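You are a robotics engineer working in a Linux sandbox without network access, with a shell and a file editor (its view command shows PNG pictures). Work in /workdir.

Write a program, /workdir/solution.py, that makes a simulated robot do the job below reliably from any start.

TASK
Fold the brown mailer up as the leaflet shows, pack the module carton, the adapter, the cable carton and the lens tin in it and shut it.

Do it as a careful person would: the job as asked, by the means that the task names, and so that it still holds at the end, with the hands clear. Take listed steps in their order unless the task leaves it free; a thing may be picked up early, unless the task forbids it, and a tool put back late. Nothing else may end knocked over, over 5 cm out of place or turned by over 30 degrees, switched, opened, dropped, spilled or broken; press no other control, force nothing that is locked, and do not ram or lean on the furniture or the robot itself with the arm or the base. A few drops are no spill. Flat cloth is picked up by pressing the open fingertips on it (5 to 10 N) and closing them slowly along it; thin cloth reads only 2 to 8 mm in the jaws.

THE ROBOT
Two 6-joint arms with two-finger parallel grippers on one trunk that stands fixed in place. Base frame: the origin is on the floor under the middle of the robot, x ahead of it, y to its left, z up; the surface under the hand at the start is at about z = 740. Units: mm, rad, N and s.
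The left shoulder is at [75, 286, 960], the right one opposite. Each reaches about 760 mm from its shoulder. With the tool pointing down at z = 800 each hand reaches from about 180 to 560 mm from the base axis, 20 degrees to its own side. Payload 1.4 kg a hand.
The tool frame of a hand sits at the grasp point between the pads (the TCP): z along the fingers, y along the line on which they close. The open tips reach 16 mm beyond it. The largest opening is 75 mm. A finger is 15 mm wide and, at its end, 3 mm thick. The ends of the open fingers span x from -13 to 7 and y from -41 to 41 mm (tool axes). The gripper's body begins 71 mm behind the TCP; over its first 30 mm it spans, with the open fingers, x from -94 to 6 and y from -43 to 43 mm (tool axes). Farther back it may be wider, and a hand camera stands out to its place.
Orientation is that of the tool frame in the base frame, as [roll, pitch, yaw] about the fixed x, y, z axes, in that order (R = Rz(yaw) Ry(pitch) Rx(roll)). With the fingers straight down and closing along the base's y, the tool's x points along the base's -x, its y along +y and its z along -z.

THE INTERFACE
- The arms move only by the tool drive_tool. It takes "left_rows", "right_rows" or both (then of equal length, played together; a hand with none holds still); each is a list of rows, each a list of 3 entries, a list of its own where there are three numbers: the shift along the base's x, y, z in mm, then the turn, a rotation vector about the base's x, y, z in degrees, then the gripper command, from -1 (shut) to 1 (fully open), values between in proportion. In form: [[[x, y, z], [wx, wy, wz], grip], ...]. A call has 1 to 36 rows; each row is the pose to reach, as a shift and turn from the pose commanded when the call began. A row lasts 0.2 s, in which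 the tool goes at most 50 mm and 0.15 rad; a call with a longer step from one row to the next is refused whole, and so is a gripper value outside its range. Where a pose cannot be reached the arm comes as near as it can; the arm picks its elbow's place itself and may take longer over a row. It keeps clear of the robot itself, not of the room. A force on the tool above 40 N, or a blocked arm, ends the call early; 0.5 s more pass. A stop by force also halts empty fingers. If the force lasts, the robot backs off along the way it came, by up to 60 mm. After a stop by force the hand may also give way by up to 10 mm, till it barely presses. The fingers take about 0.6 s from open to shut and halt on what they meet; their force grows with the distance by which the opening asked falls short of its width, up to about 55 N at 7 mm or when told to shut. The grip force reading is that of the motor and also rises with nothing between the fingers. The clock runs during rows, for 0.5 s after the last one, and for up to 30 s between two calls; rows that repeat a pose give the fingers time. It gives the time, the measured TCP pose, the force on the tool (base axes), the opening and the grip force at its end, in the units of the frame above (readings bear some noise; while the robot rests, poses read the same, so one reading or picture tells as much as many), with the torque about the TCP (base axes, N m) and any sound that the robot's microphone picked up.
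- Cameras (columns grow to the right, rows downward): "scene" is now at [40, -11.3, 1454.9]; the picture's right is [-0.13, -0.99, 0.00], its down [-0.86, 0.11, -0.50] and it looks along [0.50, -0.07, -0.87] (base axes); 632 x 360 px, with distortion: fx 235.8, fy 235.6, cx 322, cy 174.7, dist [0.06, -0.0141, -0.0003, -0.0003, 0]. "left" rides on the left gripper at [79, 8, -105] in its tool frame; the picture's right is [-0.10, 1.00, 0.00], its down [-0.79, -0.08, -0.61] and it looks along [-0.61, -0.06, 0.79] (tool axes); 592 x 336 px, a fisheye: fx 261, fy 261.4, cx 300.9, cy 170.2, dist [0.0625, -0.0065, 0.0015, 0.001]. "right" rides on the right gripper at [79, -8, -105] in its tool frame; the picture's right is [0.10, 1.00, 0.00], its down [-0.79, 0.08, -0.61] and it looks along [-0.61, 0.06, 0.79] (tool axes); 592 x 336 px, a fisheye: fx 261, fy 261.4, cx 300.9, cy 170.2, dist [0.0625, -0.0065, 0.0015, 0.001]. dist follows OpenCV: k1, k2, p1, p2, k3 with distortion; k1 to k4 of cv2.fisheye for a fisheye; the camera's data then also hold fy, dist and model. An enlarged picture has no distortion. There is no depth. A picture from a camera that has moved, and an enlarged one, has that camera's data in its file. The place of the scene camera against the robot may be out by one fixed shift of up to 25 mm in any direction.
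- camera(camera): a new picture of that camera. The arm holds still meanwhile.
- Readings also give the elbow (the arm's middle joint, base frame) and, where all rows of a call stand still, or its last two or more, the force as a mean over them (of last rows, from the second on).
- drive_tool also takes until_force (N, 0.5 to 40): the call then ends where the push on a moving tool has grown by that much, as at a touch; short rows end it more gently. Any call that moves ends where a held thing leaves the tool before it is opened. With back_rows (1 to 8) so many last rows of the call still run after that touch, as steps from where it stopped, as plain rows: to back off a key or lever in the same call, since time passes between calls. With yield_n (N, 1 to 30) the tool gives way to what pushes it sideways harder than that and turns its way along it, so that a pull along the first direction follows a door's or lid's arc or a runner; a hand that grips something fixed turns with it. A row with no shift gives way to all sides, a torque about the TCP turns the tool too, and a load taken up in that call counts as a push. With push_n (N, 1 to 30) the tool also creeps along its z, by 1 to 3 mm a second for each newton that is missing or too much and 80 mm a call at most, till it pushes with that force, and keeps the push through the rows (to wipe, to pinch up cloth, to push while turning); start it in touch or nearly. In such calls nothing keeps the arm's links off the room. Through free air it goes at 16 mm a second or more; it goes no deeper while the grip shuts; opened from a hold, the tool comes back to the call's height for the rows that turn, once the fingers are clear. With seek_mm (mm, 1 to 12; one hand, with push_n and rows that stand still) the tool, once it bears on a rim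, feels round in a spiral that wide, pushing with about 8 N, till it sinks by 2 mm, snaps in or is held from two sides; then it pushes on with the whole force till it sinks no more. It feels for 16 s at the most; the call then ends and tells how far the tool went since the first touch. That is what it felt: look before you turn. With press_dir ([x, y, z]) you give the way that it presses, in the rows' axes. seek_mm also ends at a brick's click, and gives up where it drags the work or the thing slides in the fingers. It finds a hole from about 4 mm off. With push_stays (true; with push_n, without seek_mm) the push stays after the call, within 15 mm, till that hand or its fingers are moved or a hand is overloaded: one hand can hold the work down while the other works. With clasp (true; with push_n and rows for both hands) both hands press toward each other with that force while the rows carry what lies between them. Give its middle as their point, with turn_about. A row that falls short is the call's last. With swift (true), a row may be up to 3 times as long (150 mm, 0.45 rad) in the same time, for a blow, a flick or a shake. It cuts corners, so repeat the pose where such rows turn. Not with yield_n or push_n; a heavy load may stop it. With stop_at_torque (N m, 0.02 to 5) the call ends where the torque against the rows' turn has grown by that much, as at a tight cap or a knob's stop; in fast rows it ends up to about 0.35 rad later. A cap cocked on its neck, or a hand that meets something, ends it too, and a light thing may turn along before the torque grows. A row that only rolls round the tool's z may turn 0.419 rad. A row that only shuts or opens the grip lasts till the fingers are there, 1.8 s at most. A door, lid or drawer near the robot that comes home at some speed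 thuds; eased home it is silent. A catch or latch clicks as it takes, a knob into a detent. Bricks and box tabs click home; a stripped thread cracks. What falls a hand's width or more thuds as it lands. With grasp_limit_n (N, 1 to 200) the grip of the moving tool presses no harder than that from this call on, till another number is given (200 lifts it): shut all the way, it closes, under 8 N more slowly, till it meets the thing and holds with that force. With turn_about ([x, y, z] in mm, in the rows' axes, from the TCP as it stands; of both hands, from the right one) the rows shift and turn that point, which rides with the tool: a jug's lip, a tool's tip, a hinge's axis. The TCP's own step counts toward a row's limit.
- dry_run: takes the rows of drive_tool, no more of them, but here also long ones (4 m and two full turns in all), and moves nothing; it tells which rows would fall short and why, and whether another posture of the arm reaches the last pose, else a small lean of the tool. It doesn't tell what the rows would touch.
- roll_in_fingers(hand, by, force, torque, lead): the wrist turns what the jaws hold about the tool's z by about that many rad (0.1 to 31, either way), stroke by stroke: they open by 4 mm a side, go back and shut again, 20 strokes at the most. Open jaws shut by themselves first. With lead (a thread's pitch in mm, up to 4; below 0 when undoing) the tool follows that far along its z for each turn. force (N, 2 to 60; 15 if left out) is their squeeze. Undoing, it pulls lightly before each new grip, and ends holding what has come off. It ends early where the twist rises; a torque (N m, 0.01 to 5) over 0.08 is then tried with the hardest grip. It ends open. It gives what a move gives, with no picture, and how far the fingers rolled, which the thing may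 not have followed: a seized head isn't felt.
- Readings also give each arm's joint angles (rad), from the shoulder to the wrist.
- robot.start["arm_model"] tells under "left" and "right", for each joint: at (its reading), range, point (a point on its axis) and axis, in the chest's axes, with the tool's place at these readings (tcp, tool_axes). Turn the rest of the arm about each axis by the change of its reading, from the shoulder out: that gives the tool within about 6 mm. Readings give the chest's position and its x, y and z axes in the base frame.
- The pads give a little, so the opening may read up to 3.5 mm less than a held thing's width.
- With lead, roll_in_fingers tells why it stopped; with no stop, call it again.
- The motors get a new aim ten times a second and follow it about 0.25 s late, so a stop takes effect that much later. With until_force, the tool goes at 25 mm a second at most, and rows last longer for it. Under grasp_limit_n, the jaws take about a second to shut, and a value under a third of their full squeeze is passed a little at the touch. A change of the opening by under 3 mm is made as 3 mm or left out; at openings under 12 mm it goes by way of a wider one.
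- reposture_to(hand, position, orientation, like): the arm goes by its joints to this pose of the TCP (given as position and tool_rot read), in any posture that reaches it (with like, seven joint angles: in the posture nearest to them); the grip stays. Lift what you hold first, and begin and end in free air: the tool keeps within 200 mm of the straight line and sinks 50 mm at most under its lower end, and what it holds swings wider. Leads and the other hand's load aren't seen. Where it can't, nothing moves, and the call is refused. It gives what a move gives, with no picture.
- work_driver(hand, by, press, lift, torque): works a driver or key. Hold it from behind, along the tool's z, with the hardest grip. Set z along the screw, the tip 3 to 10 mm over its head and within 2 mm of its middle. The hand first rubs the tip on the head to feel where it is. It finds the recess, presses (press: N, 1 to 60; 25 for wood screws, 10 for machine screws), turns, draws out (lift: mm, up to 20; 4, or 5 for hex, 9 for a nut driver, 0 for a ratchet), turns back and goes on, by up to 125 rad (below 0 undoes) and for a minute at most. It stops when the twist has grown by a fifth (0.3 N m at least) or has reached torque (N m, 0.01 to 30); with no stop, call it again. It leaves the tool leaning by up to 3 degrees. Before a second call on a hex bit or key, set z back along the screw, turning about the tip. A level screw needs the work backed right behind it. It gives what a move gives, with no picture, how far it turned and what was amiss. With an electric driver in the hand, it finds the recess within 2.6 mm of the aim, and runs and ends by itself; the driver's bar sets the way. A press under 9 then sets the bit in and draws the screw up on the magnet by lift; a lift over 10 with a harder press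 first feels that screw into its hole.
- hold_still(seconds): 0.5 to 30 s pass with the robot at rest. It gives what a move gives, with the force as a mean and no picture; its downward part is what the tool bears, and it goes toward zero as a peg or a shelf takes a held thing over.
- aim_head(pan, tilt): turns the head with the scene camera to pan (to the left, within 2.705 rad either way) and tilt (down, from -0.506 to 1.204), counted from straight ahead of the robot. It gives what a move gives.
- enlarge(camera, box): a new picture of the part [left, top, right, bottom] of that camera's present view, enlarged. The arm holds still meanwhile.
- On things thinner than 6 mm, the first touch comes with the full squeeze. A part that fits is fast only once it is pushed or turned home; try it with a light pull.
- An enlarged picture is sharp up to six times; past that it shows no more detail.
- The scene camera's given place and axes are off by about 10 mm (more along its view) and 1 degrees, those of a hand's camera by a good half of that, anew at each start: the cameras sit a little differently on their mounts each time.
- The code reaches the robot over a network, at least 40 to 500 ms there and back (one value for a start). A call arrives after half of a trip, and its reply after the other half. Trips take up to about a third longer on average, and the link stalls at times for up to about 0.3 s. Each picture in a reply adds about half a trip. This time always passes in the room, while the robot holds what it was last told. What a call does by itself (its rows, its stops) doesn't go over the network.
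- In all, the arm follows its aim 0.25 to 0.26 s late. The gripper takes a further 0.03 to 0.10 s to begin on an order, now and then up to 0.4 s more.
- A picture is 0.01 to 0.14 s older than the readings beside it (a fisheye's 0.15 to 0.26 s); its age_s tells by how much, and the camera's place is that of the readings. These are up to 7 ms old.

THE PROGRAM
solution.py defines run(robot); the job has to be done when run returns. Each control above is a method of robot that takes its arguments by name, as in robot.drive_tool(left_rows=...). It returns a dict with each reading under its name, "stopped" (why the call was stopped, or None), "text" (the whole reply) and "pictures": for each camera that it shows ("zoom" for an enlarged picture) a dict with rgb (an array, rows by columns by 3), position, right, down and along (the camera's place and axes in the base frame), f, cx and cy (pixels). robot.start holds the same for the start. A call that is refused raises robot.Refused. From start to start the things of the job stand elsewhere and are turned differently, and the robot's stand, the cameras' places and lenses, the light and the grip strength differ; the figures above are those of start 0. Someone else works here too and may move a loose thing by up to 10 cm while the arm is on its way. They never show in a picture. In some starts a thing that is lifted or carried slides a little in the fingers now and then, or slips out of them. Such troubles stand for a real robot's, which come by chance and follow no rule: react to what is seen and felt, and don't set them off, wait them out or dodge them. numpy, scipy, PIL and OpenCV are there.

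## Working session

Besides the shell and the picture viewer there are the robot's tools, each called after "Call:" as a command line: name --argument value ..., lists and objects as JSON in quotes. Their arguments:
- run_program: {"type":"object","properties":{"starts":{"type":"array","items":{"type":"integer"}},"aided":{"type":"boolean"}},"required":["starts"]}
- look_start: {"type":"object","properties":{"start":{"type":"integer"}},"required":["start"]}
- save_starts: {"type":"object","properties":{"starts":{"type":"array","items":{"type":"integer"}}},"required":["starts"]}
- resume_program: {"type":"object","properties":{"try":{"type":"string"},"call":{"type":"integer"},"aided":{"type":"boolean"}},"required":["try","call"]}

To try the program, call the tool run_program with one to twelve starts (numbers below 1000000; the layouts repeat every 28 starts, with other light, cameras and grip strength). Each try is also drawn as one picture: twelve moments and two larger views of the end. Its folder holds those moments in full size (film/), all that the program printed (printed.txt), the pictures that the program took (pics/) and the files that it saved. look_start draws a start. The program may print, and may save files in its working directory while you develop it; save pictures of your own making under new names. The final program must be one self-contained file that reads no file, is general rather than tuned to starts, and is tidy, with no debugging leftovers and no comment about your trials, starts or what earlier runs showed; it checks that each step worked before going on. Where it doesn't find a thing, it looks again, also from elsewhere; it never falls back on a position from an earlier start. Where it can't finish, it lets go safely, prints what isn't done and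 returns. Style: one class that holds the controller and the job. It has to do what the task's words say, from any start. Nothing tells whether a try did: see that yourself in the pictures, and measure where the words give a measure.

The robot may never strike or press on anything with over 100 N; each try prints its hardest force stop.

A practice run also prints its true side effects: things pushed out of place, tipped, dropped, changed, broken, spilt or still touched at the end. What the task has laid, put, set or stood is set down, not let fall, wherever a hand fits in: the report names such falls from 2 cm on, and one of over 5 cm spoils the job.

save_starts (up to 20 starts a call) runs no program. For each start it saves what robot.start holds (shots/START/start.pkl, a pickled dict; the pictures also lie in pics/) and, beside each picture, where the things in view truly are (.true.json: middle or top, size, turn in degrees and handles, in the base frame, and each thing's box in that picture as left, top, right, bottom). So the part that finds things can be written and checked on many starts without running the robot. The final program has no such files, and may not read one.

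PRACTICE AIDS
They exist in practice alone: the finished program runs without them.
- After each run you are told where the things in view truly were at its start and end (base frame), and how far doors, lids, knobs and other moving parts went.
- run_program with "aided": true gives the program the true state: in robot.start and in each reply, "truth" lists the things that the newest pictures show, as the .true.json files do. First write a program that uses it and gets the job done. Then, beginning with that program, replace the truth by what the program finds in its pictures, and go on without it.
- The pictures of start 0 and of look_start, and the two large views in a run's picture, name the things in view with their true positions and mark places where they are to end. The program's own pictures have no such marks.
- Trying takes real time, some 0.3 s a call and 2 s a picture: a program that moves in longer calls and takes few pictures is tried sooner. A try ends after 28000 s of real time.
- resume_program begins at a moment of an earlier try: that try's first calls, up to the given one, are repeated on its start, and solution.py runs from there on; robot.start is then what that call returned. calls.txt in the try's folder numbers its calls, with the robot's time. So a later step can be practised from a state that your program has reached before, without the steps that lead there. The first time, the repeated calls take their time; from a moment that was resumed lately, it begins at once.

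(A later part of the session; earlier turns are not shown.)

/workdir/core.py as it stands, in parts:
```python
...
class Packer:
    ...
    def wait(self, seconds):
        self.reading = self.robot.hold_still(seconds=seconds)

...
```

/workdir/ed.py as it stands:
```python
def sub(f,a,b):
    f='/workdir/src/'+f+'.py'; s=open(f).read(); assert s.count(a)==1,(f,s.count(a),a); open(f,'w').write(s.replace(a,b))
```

Call:
run_program --starts '[212,213,214,215]' --aided true

```text
start 212: the program ran to its end; ended at 896 s after 474 calls; force stops 0; side effects: none; picture: runs/100_start212/film.png
truly, at the start (base frame, mm): brown mailer middle [460.0, -132.0, 741.0], turned -102.0 degrees; module carton middle [512.0, 175.0, 752.0], turned -67.0 degrees; brown mailer inside top [464.0, -133.0, 743.0], turned -102.0 degrees; adapter middle [437.0, 285.0, 749.0], turned 98.0 degrees; cable carton middle [425.0, -464.0, 748.0], turned -133.0 degrees; lens tin middle [522.0, -396.0, 750.0], turned 156.0 degrees; brown mailer right front ear middle [353.0, -232.0, 741.0], turned to -0.0 degrees (shut 90.0, open 0.0); power lead middle [405.0, 502.0, 742.0]; power lead middle [405.0, 407.0, 742.0]; brown mailer front wall middle [376.0, -115.0, 741.0], turned to 0.0 degrees (shut 90.0, open 0.0); brown mailer right outer wall middle [434.0, -257.0, 741.0], turned to -0.0 degrees (shut 90.0, open 0.0); brown mailer right wall top middle [428.0, -289.0, 741.0], turned to 0.0 degrees (shut 90.0, open 0.0); power plug middle [519.0, 478.0, 746.0], turned -90.0 degrees; power plug middle [519.0, 432.0, 746.0], turned -90.0 degrees; brown mailer right inner wall middle [421.0, -320.0, 741.0], turned to 0.0 degrees (shut 90.0, open 0.0); power plug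 middle [519.0, 527.0, 746.0], turned -90.0 degrees
truly, at the end (base frame, mm): adapter middle [352.0, 13.0, 752.0], turned 180.0 degrees; cable carton middle [398.0, -52.0, 751.0], turned 1.0 degrees; lens tin middle [360.0, -55.0, 753.0], turned 165.0 degrees; power lead middle [405.0, 407.0, 742.0]; power lead middle [405.0, 502.0, 742.0]; power plug middle [519.0, 383.0, 746.0], turned -90.0 degrees; power plug middle [519.0, 432.0, 746.0], turned -90.0 degrees; brown mailer right wall top middle [372.0, -113.0, 800.0], turned to 89.2 degrees (shut 90.0, open 0.0); power plug middle [519.0, 478.0, 746.0], turned -90.0 degrees; brown mailer right outer wall middle [372.0, -116.0, 771.0], turned to 89.5 degrees (shut 90.0, open 0.0); power plug middle [519.0, 527.0, 746.0], turned -90.0 degrees; brown mailer right inner wall middle [372.0, -109.0, 771.0], turned to 90.1 degrees (shut 90.0, open 0.0); brown mailer right lid wing middle [372.0, -105.0, 776.0], turned to 89.6 degrees (shut 90.0, open 0.0); brown mailer left wall top middle [368.0, 78.0, 799.0], turned to 94.1 degrees (shut 90.0, open 0.0); brown mailer left outer wall middle [368.0, 81.0, 771.0], turned to 89.6 degrees (shut 90.0, open 0.0); power plug middle [519.0, 575.0, 746.0], turned -90.0 degrees
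truly, parts that move: brown mailer right front ear turns from 90 (shut) to 0 (open) degrees: -0 at the start, -14.1 to 146.7 on the way, 89.5 at the end; brown mailer front wall turns from 90 (shut) to 0 (open) degrees: 0 at the start, 0 to 141.6 on the way, 89.3 at the end; brown mailer right outer wall turns from 90 (shut) to 0 (open) degrees: -0 at the start, -0 to 90.4 on the way, 89.5 at the end; brown mailer right wall top turns from 90 (shut) to 0 (open) degrees: 0 at the start, 0 to 115.9 on the way, 89.2 at the end; brown mailer right inner wall turns from 90 (shut) to 0 (open) degrees: 0 at the start, -2.1 to 108.2 on the way, 90.1 at the end; brown mailer right back ear turns from 90 (shut) to 0 (open) degrees: 0 at the start, -29.9 to 157.6 on the way, 89.5 at the end; brown mailer left front ear turns from 90 (shut) to 0 (open) degrees: -0 at the start, -14.1 to 146.4 on the way, 89.5 at the end; brown mailer left inner wall turns from 90 (shut) to 0 (open) degrees: 0 at the start, -1.3 to 108.7 on the way, 86.3 at the end
real time 882 cpu 58

start 213: the program ran to its end; ended at 1072 s after 526 calls; force stops 0; side effects: none; picture: runs/100_start213/film.png
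truly, at the start (base frame, mm): brown mailer middle [451.0, -11.0, 741.0], turned -107.0 degrees; module carton middle [643.0, 140.0, 752.0], turned -127.0 degrees; brown mailer inside top [454.0, -12.0, 743.0], turned -107.0 degrees; adapter middle [482.0, 271.0, 749.0], turned 36.0 degrees; cable carton middle [568.0, -377.0, 748.0], turned -177.0 degrees; lens tin middle [453.0, -361.0, 750.0], turned 60.0 degrees; brown mailer front wall middle [369.0, 14.0, 741.0], turned to 0.0 degrees (shut 90.0, open 0.0); brown mailer left front ear middle [405.0, 128.0, 741.0], turned to -0.0 degrees (shut 90.0, open 0.0); brown mailer left outer wall middle [488.0, 111.0, 741.0], turned to -0.0 degrees (shut 90.0, open 0.0); brown mailer left wall top middle [497.0, 142.0, 741.0], turned to 0.0 degrees (shut 90.0, open 0.0); brown mailer right front ear middle [335.0, -101.0, 741.0], turned to -0.0 degrees (shut 90.0, open 0.0); brown mailer left inner wall middle [507.0, 172.0, 741.0], turned to 0.0 degrees (shut 90.0, open 0.0); brown mailer right outer wall middle [414.0, -133.0, 741.0], turned to -0.0 degrees (shut 90.0, open 0.0); brown mailer back wall middle [533.0, -36.0, 741.0], turned to -0.0 degrees (shut 90.0, open 0.0); brown mailer left back ear middle [566.0, 79.0, 741.0], turned to 0.0 degrees (shut 90.0, open 0.0); brown mailer right wall top middle [404.0, -164.0, 741.0], turned to 0.0 degrees (shut 90.0, open 0.0)
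truly, at the end (base frame, mm): adapter middle [346.0, 46.0, 752.0], turned -179.0 degrees; cable carton middle [396.0, -22.0, 751.0], turned 2.0 degrees; lens tin middle [359.0, -24.0, 753.0], turned 78.0 degrees; power lead middle [405.0, 407.0, 742.0]; power lead middle [405.0, 502.0, 742.0]; power plug middle [519.0, 432.0, 746.0], turned -90.0 degrees; power plug middle [519.0, 383.0, 746.0], turned -90.0 degrees; power plug middle [519.0, 478.0, 746.0], turned -90.0 degrees; brown mailer left wall top middle [367.0, 111.0, 800.0], turned to 87.6 degrees (shut 90.0, open 0.0); brown mailer right wall top middle [371.0, -80.0, 799.0], turned to 90.5 degrees (shut 90.0, open 0.0); power plug middle [519.0, 527.0, 746.0], turned -90.0 degrees; brown mailer left outer wall middle [367.0, 114.0, 771.0], turned to 89.5 degrees (shut 90.0, open 0.0); brown mailer left inner wall middle [367.0, 107.0, 771.0], turned to 91.7 degrees (shut 90.0, open 0.0); brown mailer left lid wing middle [367.0, 101.0, 776.0], turned to 95.0 degrees (shut 90.0, open 0.0); brown mailer right outer wall middle [371.0, -83.0, 771.0], turned to 89.5 degrees (shut 90.0, open 0.0); brown mailer right inner wall middle [371.0, -76.0, 771.0], turned to 88.8 degrees (shut 90.0, open 0.0)
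truly, parts that move: brown mailer front wall turns from 90 (shut) to 0 (open) degrees: 0 at the start, 0 to 141 on the way, 89.2 at the end; brown mailer left front ear turns from 90 (shut) to 0 (open) degrees: -0 at the start, -13 to 144.3 on the way, 89.5 at the end; brown mailer left outer wall turns from 90 (shut) to 0 (open) degrees: -0 at the start, -0 to 90.4 on the way, 89.5 at the end; brown mailer left wall top turns from 90 (shut) to 0 (open) degrees: 0 at the start, -0.1 to 113.8 on the way, 87.6 at the end; brown mailer right front ear turns from 90 (shut) to 0 (open) degrees: -0 at the start, -13 to 148 on the way, 89.5 at the end; brown mailer left inner wall turns from 90 (shut) to 0 (open) degrees: 0 at the start, -1.8 to 108.8 on the way, 91.7 at the end; brown mailer right outer wall turns from 90 (shut) to 0 (open) degrees: -0 at the start, -0 to 90.4 on the way, 89.5 at the end; brown mailer back wall turns from 90 (shut) to 0 (open) degrees: -0 at the start, -0 to 148.5 on the way, 91.3 at the end
real time 943 cpu 61

start 214: the program ran to its end; ended at 1076 s after 465 calls; force stops 0; side effects: none; picture: runs/100_start214/film.png
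truly, at the start (base frame, mm): brown mailer middle [481.0, 3.0, 741.0], turned -91.0 degrees; module carton middle [364.0, 195.0, 752.0], turned -56.0 degrees; brown mailer inside top [485.0, 3.0, 743.0], turned -91.0 degrees; adapter middle [375.0, 317.0, 749.0], turned 77.0 degrees; cable carton middle [552.0, -321.0, 748.0], turned 179.0 degrees; lens tin middle [412.0, -327.0, 750.0], turned -11.0 degrees; brown mailer left front ear middle [399.0, 125.0, 741.0], turned to -0.0 degrees (shut 90.0, open 0.0); brown mailer front wall middle [395.0, 5.0, 741.0], turned to 0.0 degrees (shut 90.0, open 0.0); brown mailer right front ear middle [394.0, -115.0, 741.0], turned to -0.0 degrees (shut 90.0, open 0.0); brown mailer left outer wall middle [484.0, 131.0, 741.0], turned to -0.0 degrees (shut 90.0, open 0.0); brown mailer left wall top middle [484.0, 163.0, 741.0], turned to 0.0 degrees (shut 90.0, open 0.0); brown mailer left inner wall middle [485.0, 195.0, 741.0], turned to 0.0 degrees (shut 90.0, open 0.0); brown mailer right wall top middle [477.0, -157.0, 741.0], turned to 0.0 degrees (shut 90.0, open 0.0); brown mailer right outer wall middle [478.0, -124.0, 741.0], turned to -0.0 degrees (shut 90.0, open 0.0); brown mailer right inner wall middle [476.0, -188.0, 741.0], turned to 0.0 degrees (shut 90.0, open 0.0); brown mailer left back ear middle [568.0, 121.0, 741.0], turned to 0.0 degrees (shut 90.0, open 0.0)
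truly, at the end (base frame, mm): adapter middle [360.0, 13.0, 752.0], turned 3.0 degrees; power lead middle [405.0, 457.0, 742.0]; power lead middle [405.0, 552.0, 742.0]; power plug middle [519.0, 434.0, 746.0], turned -90.0 degrees; power plug middle [519.0, 482.0, 746.0], turned -90.0 degrees; brown mailer right wall top middle [386.0, -108.0, 799.0], turned to 91.5 degrees (shut 90.0, open 0.0); power plug middle [519.0, 529.0, 746.0], turned -90.0 degrees; brown mailer right outer wall middle [387.0, -112.0, 771.0], turned to 89.5 degrees (shut 90.0, open 0.0); brown mailer right inner wall middle [386.0, -105.0, 771.0], turned to 87.8 degrees (shut 90.0, open 0.0); brown mailer left wall top middle [377.0, 82.0, 799.0], turned to 90.6 degrees (shut 90.0, open 0.0); brown mailer right lid wing middle [386.0, -100.0, 776.0], turned to 91.0 degrees (shut 90.0, open 0.0); power plug middle [519.0, 577.0, 746.0], turned -90.0 degrees; brown mailer left outer wall middle [376.0, 85.0, 771.0], turned to 89.6 degrees (shut 90.0, open 0.0); brown mailer left inner wall middle [377.0, 79.0, 771.0], turned to 89.7 degrees (shut 90.0, open 0.0); brown mailer left lid wing middle [377.0, 73.0, 776.0], turned to 90.5 degrees (shut 90.0, open 0.0); power plug middle [519.0, 625.0, 746.0], turned -90.0 degrees
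truly, parts that move: brown mailer left front ear turns from 90 (shut) to 0 (open) degrees: -0 at the start, -13.3 to 149.2 on the way, 89.5 at the end; brown mailer front wall turns from 90 (shut) to 0 (open) degrees: 0 at the start, -0.1 to 141.2 on the way, 89.2 at the end; brown mailer right front ear turns from 90 (shut) to 0 (open) degrees: -0 at the start, -13.3 to 144.4 on the way, 89.5 at the end; brown mailer left outer wall turns from 90 (shut) to 0 (open) degrees: -0 at the start, -0 to 90.5 on the way, 89.6 at the end; brown mailer left wall top turns from 90 (shut) to 0 (open) degrees: 0 at the start, 0 to 110.6 on the way, 90.6 at the end; brown mailer left inner wall turns from 90 (shut) to 0 (open) degrees: 0 at the start, 0 to 109.6 on the way, 89.7 at the end; brown mailer right wall top turns from 90 (shut) to 0 (open) degrees: 0 at the start, 0 to 112.7 on the way, 91.5 at the end; brown mailer right outer wall turns from 90 (shut) to 0 (open) degrees: -0 at the start, -0 to 90.4 on the way, 89.5 at the end
real time 935 cpu 62

start 215: the program ran to its end; ended at 989 s after 507 calls; force stops 0; side effects: none; picture: runs/100_start215/film.png
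truly, at the start (base frame, mm): brown mailer middle [462.0, -112.0, 741.0], turned -107.0 degrees; module carton middle [519.0, 193.0, 752.0], turned 135.0 degrees; brown mailer inside top [466.0, -113.0, 743.0], turned -107.0 degrees; adapter middle [374.0, 109.0, 749.0], turned -107.0 degrees; cable carton middle [600.0, -405.0, 748.0], turned 180.0 degrees; lens tin middle [423.0, -390.0, 750.0], turned -129.0 degrees; brown mailer right front ear middle [347.0, -202.0, 741.0], turned to -0.0 degrees (shut 90.0, open 0.0); power lead middle [455.0, 452.0, 742.0]; power lead middle [455.0, 357.0, 742.0]; brown mailer right inner wall middle [406.0, -295.0, 741.0], turned to 0.0 degrees (shut 90.0, open 0.0); brown mailer right wall top middle [416.0, -265.0, 741.0], turned to 0.0 degrees (shut 90.0, open 0.0); brown mailer right outer wall middle [425.0, -234.0, 741.0], turned to -0.0 degrees (shut 90.0, open 0.0); brown mailer front wall middle [380.0, -87.0, 741.0], turned to 0.0 degrees (shut 90.0, open 0.0); brown mailer right back ear middle [508.0, -251.0, 741.0], turned to 0.0 degrees (shut 90.0, open 0.0); power plug middle [569.0, 428.0, 746.0], turned -90.0 degrees; power plug middle [569.0, 382.0, 746.0], turned -90.0 degrees
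truly, at the end (base frame, mm): brown mailer middle [423.0, -6.0, 741.0], turned -89.0 degrees; adapter middle [400.0, 22.0, 752.0], turned 1.0 degrees; cable carton middle [448.0, -42.0, 751.0], turned -179.0 degrees; power lead middle [455.0, 357.0, 742.0]; power lead middle [455.0, 452.0, 742.0]; brown mailer right wall top middle [425.0, -101.0, 800.0], turned to 88.5 degrees (shut 90.0, open 0.0); brown mailer left wall top middle [421.0, 89.0, 799.0], turned to 94.1 degrees (shut 90.0, open 0.0); power plug middle [569.0, 382.0, 746.0], turned -90.0 degrees; power plug middle [569.0, 428.0, 746.0], turned -90.0 degrees; power plug middle [569.0, 333.0, 746.0], turned -90.0 degrees; power plug middle [569.0, 477.0, 746.0], turned -90.0 degrees; brown mailer right outer wall middle [425.0, -104.0, 771.0], turned to 89.5 degrees (shut 90.0, open 0.0); brown mailer left outer wall middle [421.0, 93.0, 771.0], turned to 89.6 degrees (shut 90.0, open 0.0); brown mailer right inner wall middle [425.0, -97.0, 771.0], turned to 90.8 degrees (shut 90.0, open 0.0); brown mailer right lid wing middle [425.0, -93.0, 776.0], turned to 89.1 degrees (shut 90.0, open 0.0); brown mailer left inner wall middle [421.0, 86.0, 771.0], turned to 86.3 degrees (shut 90.0, open 0.0)
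truly, parts that move: brown mailer right front ear turns from 90 (shut) to 0 (open) degrees: -0 at the start, -17.6 to 149.2 on the way, 89.5 at the end; brown mailer right inner wall turns from 90 (shut) to 0 (open) degrees: 0 at the start, -0.1 to 108.3 on the way, 90.8 at the end; brown mailer right wall top turns from 90 (shut) to 0 (open) degrees: 0 at the start, 0 to 121.2 on the way, 88.5 at the end; brown mailer right outer wall turns from 90 (shut) to 0 (open) degrees: -0 at the start, -0 to 90.4 on the way, 89.5 at the end; brown mailer front wall turns from 90 (shut) to 0 (open) degrees: 0 at the start, -0.1 to 142.7 on the way, 89.3 at the end; brown mailer right back ear turns from 90 (shut) to 0 (open) degrees: 0 at the start, -7.2 to 156.2 on the way, 89.5 at the end; brown mailer left front ear turns from 90 (shut) to 0 (open) degrees: -0 at the start, -17.6 to 148.7 on the way, 89.5 at the end; brown mailer left inner wall turns from 90 (shut) to 0 (open) degrees: 0 at the start, -1.1 to 109.8 on the way, 86.3 at the end
real time 943 cpu 71
```

```bash
cd /workdir && for s in 212 213 214 215; do echo == $s; grep -h "seat:\|inspect.*lW\|end:\|: the\|STOP" runs/100_start$s/notes.txt | sed 's/\[[-0-9., ]*\] -[0-9.]* //' | cut -c1-130; done
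```

```text
== 212
[258] seat: F=88 lI=91 lT=88 boxt0 | l at[-92,-16,59] err[0,-2,-1] F[0,1,16]
[302] seat: rI=90 rT=89 | r at[93,-14,59] err[1,-1,-1] F[1,0,17]
[406] inspect 806  L=0/-1 lW=90/90 rW=0/-1
[422] inspect 768  L=0/-1 lW=90/90 rW=90/90
[474] end: lO=90 lT=94 rI=90 rO=90 rT=89 rW=90
== 213
[279] seat: F=88 lI=93 lT=86 | l at[-92,-16,58] err[0,-3,-2] F[-1,-1,16]
[322] seat: rI=89 rT=90 | r at[93,-16,59] err[1,-3,-1] F[-1,0,17]
[450] inspect 820  L=0/-1 lW=89/90 rW=-0/-1
[464] inspect 782  L=0/-1 lW=88/89 rW=90/90
[480] inspect 779  L=0/-1 lW=94/95 rW=90/90
[526] end: lI=92 lO=90 lT=88 lW=95 rI=89 rO=90 rT=90
== 214
[250] seat: B=87 F=88 lI=96 lT=84 | l at[-94,-13,60] err[-2,0,0] F[-1,-1,18]
[297] seat: rI=89 rT=92 | r at[92,-10,58] err[0,3,-2] F[0,-3,16]
[398] inspect 822  L=3/2 lW=90/91 rW=0/-1
[413] inspect 793  L=0/-0 lW=90/90 rW=92/91
[465] end: lI=90 lO=90 lT=91 lW=90 rI=88 rO=90 rT=92 rW=91
== 215
[266] seat: B=87 F=88 lI=90 lT=91 | l at[-94,-14,58] err[-2,-1,-2] F[2,0,16]
[308] seat: rI=93 rT=88 | r at[94,-6,59] err[2,7,-1] F[2,-4,14]
[431] inspect 816  L=2/1 lW=90/89 rW=-0/-0
[445] inspect 765  L=0/-2 lW=88/89 rW=90/89
[460] inspect 748  L=-0/-2 lW=93/95 rW=90/89
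[507] end: lI=86 lO=90 lT=94 rI=91 rO=90 rT=88 rW=89
```

```bash
cd /workdir && cat > e.py <<'EOF'
from ed import sub
sub('c_fold','''(180, 38, 0, (45, 58, 50), 4.5)]])
''','''(180, 38, 0, (45, 58, 50), 4.5)]])
        self.wait(1)
''')
EOF
python3 e.py; for f in runs/09[0-7]_start* runs/100_start*; do cat $f/printed.txt $f/notes.txt 2>/dev/null | grep -E "^(raising|folding|rolling|packing|moving|pushing|shutting|sliding|Given|the things)" | cut -c1-80 | sort | uniq -c | sed "s|^|${f#runs/} |"; done | awk '{$1=$1};1' > tmp/troubles.txt; ls -d runs/09[0-7]_start* runs/100_start* | wc -l; cut -d' ' -f3- tmp/troubles.txt | sort | uniq -c | sort -rn; awk '$2>1' tmp/troubles.txt
```

```text
54
      7 raising the front wall: the right hand has missed the card
      3 shutting the lid: the tuck flap has sprung back
      2 rolling the right wall: the card slips off the right hand
      1 rolling the right wall: a move was cut short: stopped in row 4 (left hand): the
      1 rolling the left wall: the card slips off the left hand
      1 packing the module carton: the module carton is no longer where it was
      1 packing the adapter: the hand cannot get at the adapter
      1 packing the adapter: the adapter is no longer where it was
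      1 moving the module carton: the module carton is no longer where it was
      1 moving the lens tin: the lens tin is no longer where it was
      1 moving the adapter: the adapter is not well between the fingers
      1 Given up: the hands' cameras do not see the flat mailer. Not done: looking at th
      1 Given up: the flat mailer cannot be brought to its place. Not done: bringing it
```

```bash
cd /workdir && python3 final.py && python3 -m py_compile solution.py && diff final_v2.py solution.py; grep -n "#" solution.py | grep -v "# -----" | cut -c1-150
```

```text
lines 2278 over 120: 0 False False
1532c1532
<         """Squeezes the inner wall's foot over its slots till the tabs click in."""
---
>         """Squeezes the inner wall's foot over its slots till the tabs click in, and presses them home from above."""
1539,1540c1539,1541
<         self.go(hand, 12, self.at(rotation, (s * 93, -10, 80), grip=-1))
<         self.go(hand, 5, self.at(rotation, (s * 93, -10, 60)), dict(push=-10 * UP))
---
>         self.go(hand, 12, self.at(rotation, (s * 92, -13, 80), grip=-1))
>         self.settle(hand, 1.5)
>         self.go(hand, 5, self.at(rotation, (s * 92, -13, 60)), dict(push=-14.5 * UP))
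1591c1592
<         self.wait(3)
---
>         self.wait(1)
24:LAG = np.radians([0.33, 0.45, 0.45, 0.45, 0.4, 0.35])     # a joint trails its command by this much
25:PLAY = 0.0022                                             # rad, in each gear
26:STIFFNESS = np.array([80.0, 80.0, 80.0, 10.0, 10.0, 10.0])  # N m / rad, of the motors
27:FLEX = np.array([0.69, 0.69, 0.69, 6.2, 6.2, 6.2]) / 1000   # rad / N m, of the gears
28:WEIGHTS = np.array([14.4, 9.6, 4.6, 3.9, 7.8])              # N, of the links from the upper arm out
30:WRIST = (-44, 0, -183)                                     # in the hand's frame
45:STANDING = {"front wall": (74, 100), "back wall": (70, 100)}  # their folds till the sides are locked
48:# Where the hands look at the blank from: inward, ahead and spin as in tilt(), then u, v and w.
62:MAT = np.float32([0.77, 1, 0.8])  # the mat's colour in a picture without a cast
63:# Colours as logarithms of red and of blue over green, less those of the mat.
72:# Where the hands come near the table while they fold, in the mailer's frame.
785:# Places on the table are complex numbers here; those on the blank count from its middle.
```

Call:
run_program --starts '[216,217,218,219,220,221,222,223,224,225,226,227]'

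```text
start 216: the program ran to its end; ended at 1076 s after 548 calls; force stops 0; side effects: none; picture: runs/101_start216/film.png
truly, at the start (base frame, mm): brown mailer middle [370.0, -34.0, 741.0], turned -82.0 degrees; module carton middle [398.0, 260.0, 752.0], turned -173.0 degrees; brown mailer inside top [374.0, -34.0, 743.0], turned -82.0 degrees; adapter middle [593.0, 224.0, 749.0], turned 175.0 degrees; cable carton middle [380.0, -377.0, 748.0], turned 88.0 degrees; lens tin middle [603.0, -204.0, 750.0], turned 48.0 degrees; brown mailer right front ear middle [304.0, -165.0, 741.0], turned to -0.0 degrees (shut 90.0, open 0.0); brown mailer right outer wall middle [388.0, -160.0, 741.0], turned to -0.0 degrees (shut 90.0, open 0.0); brown mailer front wall middle [286.0, -46.0, 741.0], turned to 0.0 degrees (shut 90.0, open 0.0); brown mailer right wall top middle [393.0, -193.0, 741.0], turned to 0.0 degrees (shut 90.0, open 0.0); brown mailer right inner wall middle [397.0, -224.0, 741.0], turned to 0.0 degrees (shut 90.0, open 0.0); brown mailer left front ear middle [270.0, 72.0, 741.0], turned to -0.0 degrees (shut 90.0, open 0.0); brown mailer right back ear middle [471.0, -141.0, 741.0], turned to 0.0 degrees (shut 90.0, open 0.0); brown mailer left outer wall middle [352.0, 92.0, 741.0], turned to -0.0 degrees (shut 90.0, open 0.0); brown mailer left wall top middle [348.0, 124.0, 741.0], turned to 0.0 degrees (shut 90.0, open 0.0); brown mailer left inner wall middle [343.0, 155.0, 741.0], turned to 0.0 degrees (shut 90.0, open 0.0)
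truly, at the end (base frame, mm): brown mailer middle [396.0, -12.0, 741.0], turned -87.0 degrees; adapter middle [377.0, 17.0, 752.0], turned -178.0 degrees; lens tin middle [382.0, -52.0, 753.0], turned 38.0 degrees; power lead middle [355.0, 457.0, 742.0]; power lead middle [355.0, 552.0, 742.0]; power plug middle [469.0, 433.0, 746.0], turned -90.0 degrees; power plug middle [469.0, 482.0, 746.0], turned -90.0 degrees; power plug middle [469.0, 528.0, 746.0], turned -90.0 degrees; power plug middle [469.0, 577.0, 746.0], turned -90.0 degrees; brown mailer right wall top middle [400.0, -107.0, 799.0], turned to 91.0 degrees (shut 90.0, open 0.0); brown mailer right front ear middle [368.0, -108.0, 769.0], turned to 89.5 degrees (shut 90.0, open 0.0); brown mailer right outer wall middle [400.0, -110.0, 771.0], turned to 89.5 degrees (shut 90.0, open 0.0); power plug middle [469.0, 625.0, 746.0], turned -90.0 degrees; brown mailer left wall top middle [392.0, 83.0, 799.0], turned to 94.0 degrees (shut 90.0, open 0.0); brown mailer right inner wall middle [400.0, -103.0, 771.0], turned to 88.3 degrees (shut 90.0, open 0.0); brown mailer left front ear middle [360.0, 82.0, 769.0], turned to 89.5 degrees (shut 90.0, open 0.0)
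truly, parts that move: brown mailer right front ear turns from 90 (shut) to 0 (open) degrees: -0 at the start, -15.3 to 148.9 on the way, 89.5 at the end; brown mailer right outer wall turns from 90 (shut) to 0 (open) degrees: -0 at the start, -0 to 90.4 on the way, 89.5 at the end; brown mailer front wall turns from 90 (shut) to 0 (open) degrees: 0 at the start, -0.1 to 142.1 on the way, 89.3 at the end; brown mailer right wall top turns from 90 (shut) to 0 (open) degrees: 0 at the start, -0.1 to 113.3 on the way, 91 at the end; brown mailer right inner wall turns from 90 (shut) to 0 (open) degrees: 0 at the start, -1.9 to 109.4 on the way, 88.3 at the end; brown mailer left front ear turns from 90 (shut) to 0 (open) degrees: -0 at the start, -15.3 to 149.8 on the way, 89.5 at the end; brown mailer right back ear turns from 90 (shut) to 0 (open) degrees: 0 at the start, -12.5 to 157.5 on the way, 89.5 at the end; brown mailer left outer wall turns from 90 (shut) to 0 (open) degrees: -0 at the start, -0 to 90.5 on the way, 89.5 at the end
raising the front wall: the right hand has missed the card
The mailer is folded, packed and shut.

start 217: the program ran to its end; ended at 1031 s after 474 calls; force stops 0; side effects: none; picture: runs/101_start217/film.png
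truly, at the start (base frame, mm): brown mailer middle [389.0, -119.0, 741.0], turned -108.0 degrees; module carton middle [498.0, 149.0, 752.0], turned -65.0 degrees; brown mailer inside top [393.0, -120.0, 743.0], turned -108.0 degrees; adapter middle [727.0, 163.0, 749.0], turned 147.0 degrees; cable carton middle [517.0, -385.0, 748.0], turned -88.0 degrees; lens tin middle [450.0, -445.0, 750.0], turned -79.0 degrees; power lead middle [405.0, 452.0, 742.0]; power lead middle [405.0, 357.0, 742.0]; power plug middle [519.0, 428.0, 746.0], turned -90.0 degrees; power plug middle [519.0, 477.0, 746.0], turned -90.0 degrees; power plug middle [519.0, 382.0, 746.0], turned -90.0 degrees; power plug middle [519.0, 525.0, 746.0], turned -90.0 degrees; power plug middle [519.0, 333.0, 746.0], turned -90.0 degrees; brown mailer right front ear middle [273.0, -208.0, 741.0], turned to -0.0 degrees (shut 90.0, open 0.0); brown mailer right outer wall middle [351.0, -240.0, 741.0], turned to -0.0 degrees (shut 90.0, open 0.0); brown mailer front wall middle [308.0, -93.0, 741.0], turned to 0.0 degrees (shut 90.0, open 0.0)
truly, at the end (base frame, mm): brown mailer middle [423.0, 7.0, 741.0], turned -87.0 degrees; adapter middle [401.0, 35.0, 752.0], turned -177.0 degrees; power lead middle [405.0, 452.0, 742.0]; power lead middle [405.0, 357.0, 742.0]; power plug middle [519.0, 382.0, 746.0], turned -90.0 degrees; power plug middle [519.0, 428.0, 746.0], turned -90.0 degrees; power plug middle [519.0, 333.0, 746.0], turned -90.0 degrees; power plug middle [519.0, 477.0, 746.0], turned -90.0 degrees; power plug middle [519.0, 525.0, 746.0], turned -90.0 degrees; brown mailer left wall top middle [417.0, 102.0, 800.0], turned to 90.2 degrees (shut 90.0, open 0.0); brown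 mailer left front ear middle [385.0, 100.0, 770.0], turned to 89.5 degrees (shut 90.0, open 0.0); brown mailer right wall top middle [428.0, -88.0, 799.0], turned to 92.0 degrees (shut 90.0, open 0.0); brown mailer right front ear middle [396.0, -90.0, 770.0], turned to 89.5 degrees (shut 90.0, open 0.0); brown mailer left outer wall middle [417.0, 105.0, 771.0], turned to 89.6 degrees (shut 90.0, open 0.0); brown mailer left inner wall middle [417.0, 98.0, 771.0], turned to 90.1 degrees (shut 90.0, open 0.0); brown mailer right outer wall middle [428.0, -92.0, 771.0], turned to 89.5 degrees (shut 90.0, open 0.0)
truly, parts that move: brown mailer right front ear turns from 90 (shut) to 0 (open) degrees: -0 at the start, -11.7 to 147.2 on the way, 89.5 at the end; brown mailer right outer wall turns from 90 (shut) to 0 (open) degrees: -0 at the start, -0 to 90.4 on the way, 89.5 at the end; brown mailer front wall turns from 90 (shut) to 0 (open) degrees: 0 at the start, 0 to 140.4 on the way, 89.1 at the end; brown mailer right inner wall turns from 90 (shut) to 0 (open) degrees: 0 at the start, -1.4 to 108.8 on the way, 87.3 at the end; brown mailer right wall top turns from 90 (shut) to 0 (open) degrees: 0 at the start, 0 to 98.5 on the way, 92 at the end; brown mailer right back ear turns from 90 (shut) to 0 (open) degrees: 0 at the start, -10.9 to 155.8 on the way, 89.5 at the end; brown mailer right lid wing turns from 90 (shut) to 0 (open) degrees: 0 at the start, 0 to 172 on the way, 96 at the end; brown mailer left front ear turns from 90 (shut) to 0 (open) degrees: -0 at the start, -11.7 to 148 on the way, 89.5 at the end
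raising the front wall: the right hand has missed the card
The mailer is folded, packed and shut.

start 218: the program ran to its end; ended at 1078 s after 467 calls; force stops 0; side effects: none; picture: runs/101_start218/film.png
truly, at the start (base frame, mm): brown mailer middle [412.0, -28.0, 741.0], turned -84.0 degrees; module carton middle [461.0, 290.0, 752.0], turned 171.0 degrees; brown mailer inside top [416.0, -28.0, 743.0], turned -84.0 degrees; adapter middle [561.0, 253.0, 749.0], turned -27.0 degrees; cable carton middle [341.0, -373.0, 748.0], turned -92.0 degrees; lens tin middle [613.0, -226.0, 750.0], turned 114.0 degrees; brown mailer left front ear middle [315.0, 81.0, 741.0], turned to -0.0 degrees (shut 90.0, open 0.0); brown mailer right front ear middle [342.0, -157.0, 741.0], turned to -0.0 degrees (shut 90.0, open 0.0); brown mailer left wall top middle [395.0, 130.0, 741.0], turned to 0.0 degrees (shut 90.0, open 0.0); brown mailer left outer wall middle [398.0, 98.0, 741.0], turned to -0.0 degrees (shut 90.0, open 0.0); brown mailer left inner wall middle [391.0, 162.0, 741.0], turned to 0.0 degrees (shut 90.0, open 0.0); brown mailer right wall top middle [430.0, -187.0, 741.0], turned to 0.0 degrees (shut 90.0, open 0.0); brown mailer right outer wall middle [426.0, -155.0, 741.0], turned to -0.0 degrees (shut 90.0, open 0.0); brown mailer right inner wall middle [433.0, -219.0, 741.0], turned to 0.0 degrees (shut 90.0, open 0.0); brown mailer front wall middle [327.0, -38.0, 741.0], turned to 0.0 degrees (shut 90.0, open 0.0); brown mailer left back ear middle [483.0, 100.0, 741.0], turned to 0.0 degrees (shut 90.0, open 0.0)
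truly, at the end (base frame, mm): brown mailer middle [422.0, 0.0, 741.0], turned -89.0 degrees; adapter middle [401.0, 29.0, 752.0], turned -1.0 degrees; lens tin middle [410.0, -39.0, 753.0], turned 116.0 degrees; power lead middle [405.0, 407.0, 742.0]; power lead middle [405.0, 502.0, 742.0]; power plug middle [519.0, 383.0, 746.0], turned -90.0 degrees; power plug middle [519.0, 432.0, 746.0], turned -90.0 degrees; power plug middle [519.0, 478.0, 746.0], turned -90.0 degrees; power plug middle [519.0, 527.0, 746.0], turned -90.0 degrees; brown mailer left wall top middle [420.0, 95.0, 799.0], turned to 91.2 degrees (shut 90.0, open 0.0); brown mailer left front ear middle [388.0, 94.0, 770.0], turned to 89.5 degrees (shut 90.0, open 0.0); brown mailer right wall top middle [425.0, -96.0, 799.0], turned to 94.3 degrees (shut 90.0, open 0.0); power plug middle [519.0, 575.0, 746.0], turned -90.0 degrees; brown mailer right front ear middle [393.0, -96.0, 770.0], turned to 89.5 degrees (shut 90.0, open 0.0); brown mailer left outer wall middle [420.0, 98.0, 771.0], turned to 89.6 degrees (shut 90.0, open 0.0); brown mailer right outer wall middle [425.0, -99.0, 771.0], turned to 89.5 degrees (shut 90.0, open 0.0)
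truly, parts that move: brown mailer left front ear turns from 90 (shut) to 0 (open) degrees: -0 at the start, -16.9 to 147 on the way, 89.5 at the end; brown mailer right front ear turns from 90 (shut) to 0 (open) degrees: -0 at the start, -16.9 to 150.6 on the way, 89.5 at the end; brown mailer left wall top turns from 90 (shut) to 0 (open) degrees: 0 at the start, 0 to 123 on the way, 91.2 at the end; brown mailer left outer wall turns from 90 (shut) to 0 (open) degrees: -0 at the start, -0 to 90.6 on the way, 89.6 at the end; brown mailer left inner wall turns from 90 (shut) to 0 (open) degrees: 0 at the start, -1.6 to 109.1 on the way, 89.2 at the end; brown mailer right wall top turns from 90 (shut) to 0 (open) degrees: 0 at the start, 0 to 124.5 on the way, 94.3 at the end; brown mailer right outer wall turns from 90 (shut) to 0 (open) degrees: -0 at the start, -0 to 90.4 on the way, 89.5 at the end; brown mailer right inner wall turns from 90 (shut) to 0 (open) degrees: 0 at the start, -4.1 to 97.7 on the way, 85 at the end
raising the front wall: the right hand has missed the card
The mailer is folded, packed and shut.

start 219: the program ran to its end; ended at 1047 s after 523 calls; force stops 0; side effects: none; picture: runs/101_start219/film.png
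truly, at the start (base frame, mm): brown mailer middle [446.0, -72.0, 741.0], turned -66.0 degrees; module carton middle [473.0, 197.0, 752.0], turned -71.0 degrees; brown mailer inside top [450.0, -70.0, 743.0], turned -66.0 degrees; adapter middle [607.0, 213.0, 749.0], turned 46.0 degrees; cable carton middle [671.0, -278.0, 748.0], turned -119.0 degrees; lens tin middle [413.0, -322.0, 750.0], turned 152.0 degrees; power lead middle [405.0, 452.0, 742.0]; power lead middle [405.0, 357.0, 742.0]; power plug middle [519.0, 477.0, 746.0], turned -90.0 degrees; power plug middle [519.0, 525.0, 746.0], turned -90.0 degrees; power plug middle [519.0, 428.0, 746.0], turned -90.0 degrees; power plug middle [519.0, 382.0, 746.0], turned -90.0 degrees; power plug middle [519.0, 333.0, 746.0], turned -90.0 degrees; brown mailer right front ear middle [417.0, -216.0, 741.0], turned to -0.0 degrees (shut 90.0, open 0.0); brown mailer right inner wall middle [523.0, -248.0, 741.0], turned to 0.0 degrees (shut 90.0, open 0.0); brown mailer left inner wall middle [370.0, 104.0, 741.0], turned to 0.0 degrees (shut 90.0, open 0.0)
truly, at the end (base frame, mm): brown mailer middle [372.0, -8.0, 741.0], turned -88.0 degrees; adapter middle [353.0, 19.0, 752.0], turned -178.0 degrees; lens tin middle [362.0, -50.0, 753.0], turned 153.0 degrees; power lead middle [405.0, 357.0, 742.0]; power lead middle [405.0, 452.0, 742.0]; power plug middle [519.0, 382.0, 746.0], turned -90.0 degrees; power plug middle [519.0, 428.0, 746.0], turned -90.0 degrees; power plug middle [519.0, 333.0, 746.0], turned -90.0 degrees; power plug middle [519.0, 477.0, 746.0], turned -90.0 degrees; brown mailer right wall top middle [376.0, -103.0, 800.0], turned to 83.0 degrees (shut 90.0, open 0.0); power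 plug middle [519.0, 525.0, 746.0], turned -90.0 degrees; brown mailer right front ear middle [344.0, -105.0, 770.0], turned to 89.5 degrees (shut 90.0, open 0.0); brown mailer left wall top middle [368.0, 87.0, 800.0], turned to 89.5 degrees (shut 90.0, open 0.0); brown mailer right outer wall middle [376.0, -107.0, 771.0], turned to 89.6 degrees (shut 90.0, open 0.0); brown mailer left front ear middle [336.0, 85.0, 770.0], turned to 89.5 degrees (shut 90.0, open 0.0); brown mailer right inner wall middle [376.0, -100.0, 772.0], turned to 96.2 degrees (shut 90.0, open 0.0)
truly, parts that move: brown mailer right front ear turns from 90 (shut) to 0 (open) degrees: -0 at the start, -16.4 to 145.6 on the way, 89.5 at the end; brown mailer right inner wall turns from 90 (shut) to 0 (open) degrees: 0 at the start, -1.4 to 109.1 on the way, 96.2 at the end; brown mailer left inner wall turns from 90 (shut) to 0 (open) degrees: 0 at the start, 0 to 98.6 on the way, 89.8 at the end; brown mailer right wall top turns from 90 (shut) to 0 (open) degrees: 0 at the start, -0.7 to 112 on the way, 83 at the end; brown mailer front wall turns from 90 (shut) to 0 (open) degrees: 0 at the start, -0.1 to 142.3 on the way, 89.2 at the end; brown mailer left wall top turns from 90 (shut) to 0 (open) degrees: 0 at the start, 0 to 110.4 on the way, 89.5 at the end; brown mailer right outer wall turns from 90 (shut) to 0 (open) degrees: -0 at the start, -0 to 90.4 on the way, 89.6 at the end; brown mailer left outer wall turns from 90 (shut) to 0 (open) degrees: -0 at the start, -0 to 90.5 on the way, 89.5 at the end
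rolling the right wall: the card slips off the right hand
The mailer is folded, packed and shut.

start 220: the program ran to its end; ended at 1024 s after 501 calls; force stops 0; side effects: none; picture: runs/101_start220/film.png
truly, at the start (base frame, mm): brown mailer middle [391.0, 20.0, 741.0], turned -35.0 degrees; module carton middle [301.0, 266.0, 752.0], turned 90.0 degrees; brown mailer inside top [393.0, 24.0, 743.0], turned -35.0 degrees; adapter middle [376.0, 453.0, 749.0], turned -159.0 degrees; cable carton middle [497.0, -197.0, 748.0], turned -33.0 degrees; lens tin middle [316.0, -176.0, 750.0], turned 172.0 degrees; brown mailer front wall middle [342.0, -50.0, 741.0], turned to 0.0 degrees (shut 90.0, open 0.0); brown mailer left back ear middle [340.0, 158.0, 741.0], turned to 0.0 degrees (shut 90.0, open 0.0); brown mailer left lid wing middle [399.0, 222.0, 741.0], turned to 0.0 degrees (shut 90.0, open 0.0); brown mailer right front ear middle [441.0, -117.0, 741.0], turned to -0.0 degrees (shut 90.0, open 0.0); brown mailer left wall top middle [259.0, 111.0, 741.0], turned to 0.0 degrees (shut 90.0, open 0.0); brown mailer left inner wall middle [233.0, 129.0, 741.0], turned to 0.0 degrees (shut 90.0, open 0.0); brown mailer left outer wall middle [286.0, 93.0, 741.0], turned to -0.0 degrees (shut 90.0, open 0.0); brown mailer left front ear middle [244.0, 19.0, 741.0], turned to -0.0 degrees (shut 90.0, open 0.0); brown mailer lid middle [487.0, 160.0, 741.0], turned to -0.0 degrees (shut 90.0, open 0.0); brown mailer back wall middle [440.0, 91.0, 741.0], turned to -0.0 degrees (shut 90.0, open 0.0)
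truly, at the end (base frame, mm): brown mailer middle [395.0, 13.0, 741.0], turned -89.0 degrees; adapter middle [378.0, 42.0, 752.0], turned 180.0 degrees; power lead middle [355.0, 557.0, 742.0]; power plug middle [469.0, 534.0, 746.0], turned -90.0 degrees; power lead middle [355.0, 652.0, 742.0]; power plug middle [469.0, 582.0, 746.0], turned -90.0 degrees; brown mailer left wall top middle [393.0, 108.0, 799.0], turned to 91.6 degrees (shut 90.0, open 0.0); brown mailer left front ear middle [361.0, 108.0, 770.0], turned to 89.5 degrees (shut 90.0, open 0.0); brown mailer right wall top middle [398.0, -82.0, 800.0], turned to 84.4 degrees (shut 90.0, open 0.0); brown mailer left outer wall middle [393.0, 112.0, 771.0], turned to 89.6 degrees (shut 90.0, open 0.0); brown mailer right front ear middle [366.0, -83.0, 770.0], turned to 89.5 degrees (shut 90.0, open 0.0); power plug middle [469.0, 629.0, 746.0], turned -90.0 degrees; brown mailer left inner wall middle [393.0, 105.0, 771.0], turned to 88.7 degrees (shut 90.0, open 0.0); brown mailer left lid wing middle [393.0, 98.0, 776.0], turned to 95.5 degrees (shut 90.0, open 0.0); brown mailer right outer wall middle [398.0, -85.0, 771.0], turned to 89.5 degrees (shut 90.0, open 0.0); brown mailer right inner wall middle [398.0, -78.0, 772.0], turned to 94.9 degrees (shut 90.0, open 0.0)
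truly, parts that move: brown mailer front wall turns from 90 (shut) to 0 (open) degrees: 0 at the start, -0.1 to 142.5 on the way, 89.2 at the end; brown mailer left back ear turns from 90 (shut) to 0 (open) degrees: 0 at the start, -27.2 to 156 on the way, 89.5 at the end; brown mailer left lid wing turns from 90 (shut) to 0 (open) degrees: 0 at the start, 0 to 172 on the way, 95.5 at the end; brown mailer right front ear turns from 90 (shut) to 0 (open) degrees: -0 at the start, -17.1 to 148.2 on the way, 89.5 at the end; brown mailer left wall top turns from 90 (shut) to 0 (open) degrees: 0 at the start, 0 to 113.3 on the way, 91.6 at the end; brown mailer left inner wall turns from 90 (shut) to 0 (open) degrees: 0 at the start, -1.9 to 109.3 on the way, 88.7 at the end; brown mailer left outer wall turns from 90 (shut) to 0 (open) degrees: -0 at the start, -0 to 90.5 on the way, 89.6 at the end; brown mailer left front ear turns from 90 (shut) to 0 (open) degrees: -0 at the start, -17.1 to 146.4 on the way, 89.5 at the end
The mailer is folded, packed and shut.

start 221: the program ran to its end; ended at 889 s after 462 calls; force stops 0; side effects: none; picture: runs/101_start221/film.png
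truly, at the start (base frame, mm): brown mailer middle [441.0, 19.0, 741.0], turned -76.0 degrees; module carton middle [426.0, 339.0, 752.0], turned 44.0 degrees; brown mailer inside top [445.0, 19.0, 743.0], turned -76.0 degrees; adapter middle [510.0, 243.0, 749.0], turned -102.0 degrees; cable carton middle [413.0, -360.0, 748.0], turned -101.0 degrees; lens tin middle [503.0, -301.0, 750.0], turned -3.0 degrees; brown mailer right front ear middle [388.0, -118.0, 741.0], turned to -0.0 degrees (shut 90.0, open 0.0); brown mailer front wall middle [358.0, -2.0, 741.0], turned to 0.0 degrees (shut 90.0, open 0.0); brown mailer left front ear middle [331.0, 115.0, 741.0], turned to -0.0 degrees (shut 90.0, open 0.0); brown mailer right outer wall middle [472.0, -105.0, 741.0], turned to -0.0 degrees (shut 90.0, open 0.0); brown mailer right wall top middle [479.0, -137.0, 741.0], turned to 0.0 degrees (shut 90.0, open 0.0); brown mailer right inner wall middle [487.0, -168.0, 741.0], turned to 0.0 degrees (shut 90.0, open 0.0); brown mailer left outer wall middle [411.0, 142.0, 741.0], turned to -0.0 degrees (shut 90.0, open 0.0); brown mailer left wall top middle [403.0, 174.0, 741.0], turned to 0.0 degrees (shut 90.0, open 0.0); brown mailer left inner wall middle [395.0, 205.0, 741.0], turned to 0.0 degrees (shut 90.0, open 0.0); brown mailer right back ear middle [552.0, -78.0, 741.0], turned to 0.0 degrees (shut 90.0, open 0.0)
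truly, at the end (base frame, mm): brown mailer middle [365.0, -6.0, 741.0], turned -87.0 degrees; adapter middle [344.0, 21.0, 752.0], turned 4.0 degrees; cable carton middle [393.0, -41.0, 751.0], turned 4.0 degrees; lens tin middle [355.0, -45.0, 753.0], turned 3.0 degrees; power lead middle [405.0, 457.0, 742.0]; power lead middle [405.0, 552.0, 742.0]; power plug middle [519.0, 433.0, 746.0], turned -90.0 degrees; power plug middle [519.0, 482.0, 746.0], turned -90.0 degrees; brown mailer right wall top middle [370.0, -101.0, 800.0], turned to 89.8 degrees (shut 90.0, open 0.0); brown mailer right front ear middle [338.0, -103.0, 770.0], turned to 89.5 degrees (shut 90.0, open 0.0); brown mailer left wall top middle [361.0, 89.0, 800.0], turned to 90.2 degrees (shut 90.0, open 0.0); power plug middle [519.0, 528.0, 746.0], turned -90.0 degrees; brown mailer right outer wall middle [370.0, -105.0, 771.0], turned to 89.5 degrees (shut 90.0, open 0.0); brown mailer left front ear middle [329.0, 87.0, 770.0], turned to 89.5 degrees (shut 90.0, open 0.0); brown mailer right inner wall middle [370.0, -97.0, 771.0], turned to 89.5 degrees (shut 90.0, open 0.0); brown mailer left outer wall middle [360.0, 92.0, 771.0], turned to 89.5 degrees (shut 90.0, open 0.0)
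truly, parts that move: brown mailer right front ear turns from 90 (shut) to 0 (open) degrees: -0 at the start, -11.6 to 147.3 on the way, 89.5 at the end; brown mailer front wall turns from 90 (shut) to 0 (open) degrees: 0 at the start, -0.1 to 140.4 on the way, 89.2 at the end; brown mailer left front ear turns from 90 (shut) to 0 (open) degrees: -0 at the start, -11.6 to 148.8 on the way, 89.5 at the end; brown mailer right outer wall turns from 90 (shut) to 0 (open) degrees: -0 at the start, -0 to 90.4 on the way, 89.5 at the end; brown mailer right wall top turns from 90 (shut) to 0 (open) degrees: 0 at the start, 0 to 113.8 on the way, 89.8 at the end; brown mailer right inner wall turns from 90 (shut) to 0 (open) degrees: 0 at the start, -2.1 to 109.5 on the way, 89.5 at the end; brown mailer left outer wall turns from 90 (shut) to 0 (open) degrees: -0 at the start, -0 to 90.5 on the way, 89.5 at the end; brown mailer left wall top turns from 90 (shut) to 0 (open) degrees: 0 at the start, 0 to 112.4 on the way, 90.2 at the end
The mailer is folded, packed and shut.

start 222: the program ran to its end; ended at 1125 s after 497 calls; force stops 0; side effects: none; picture: runs/101_start222/film.png
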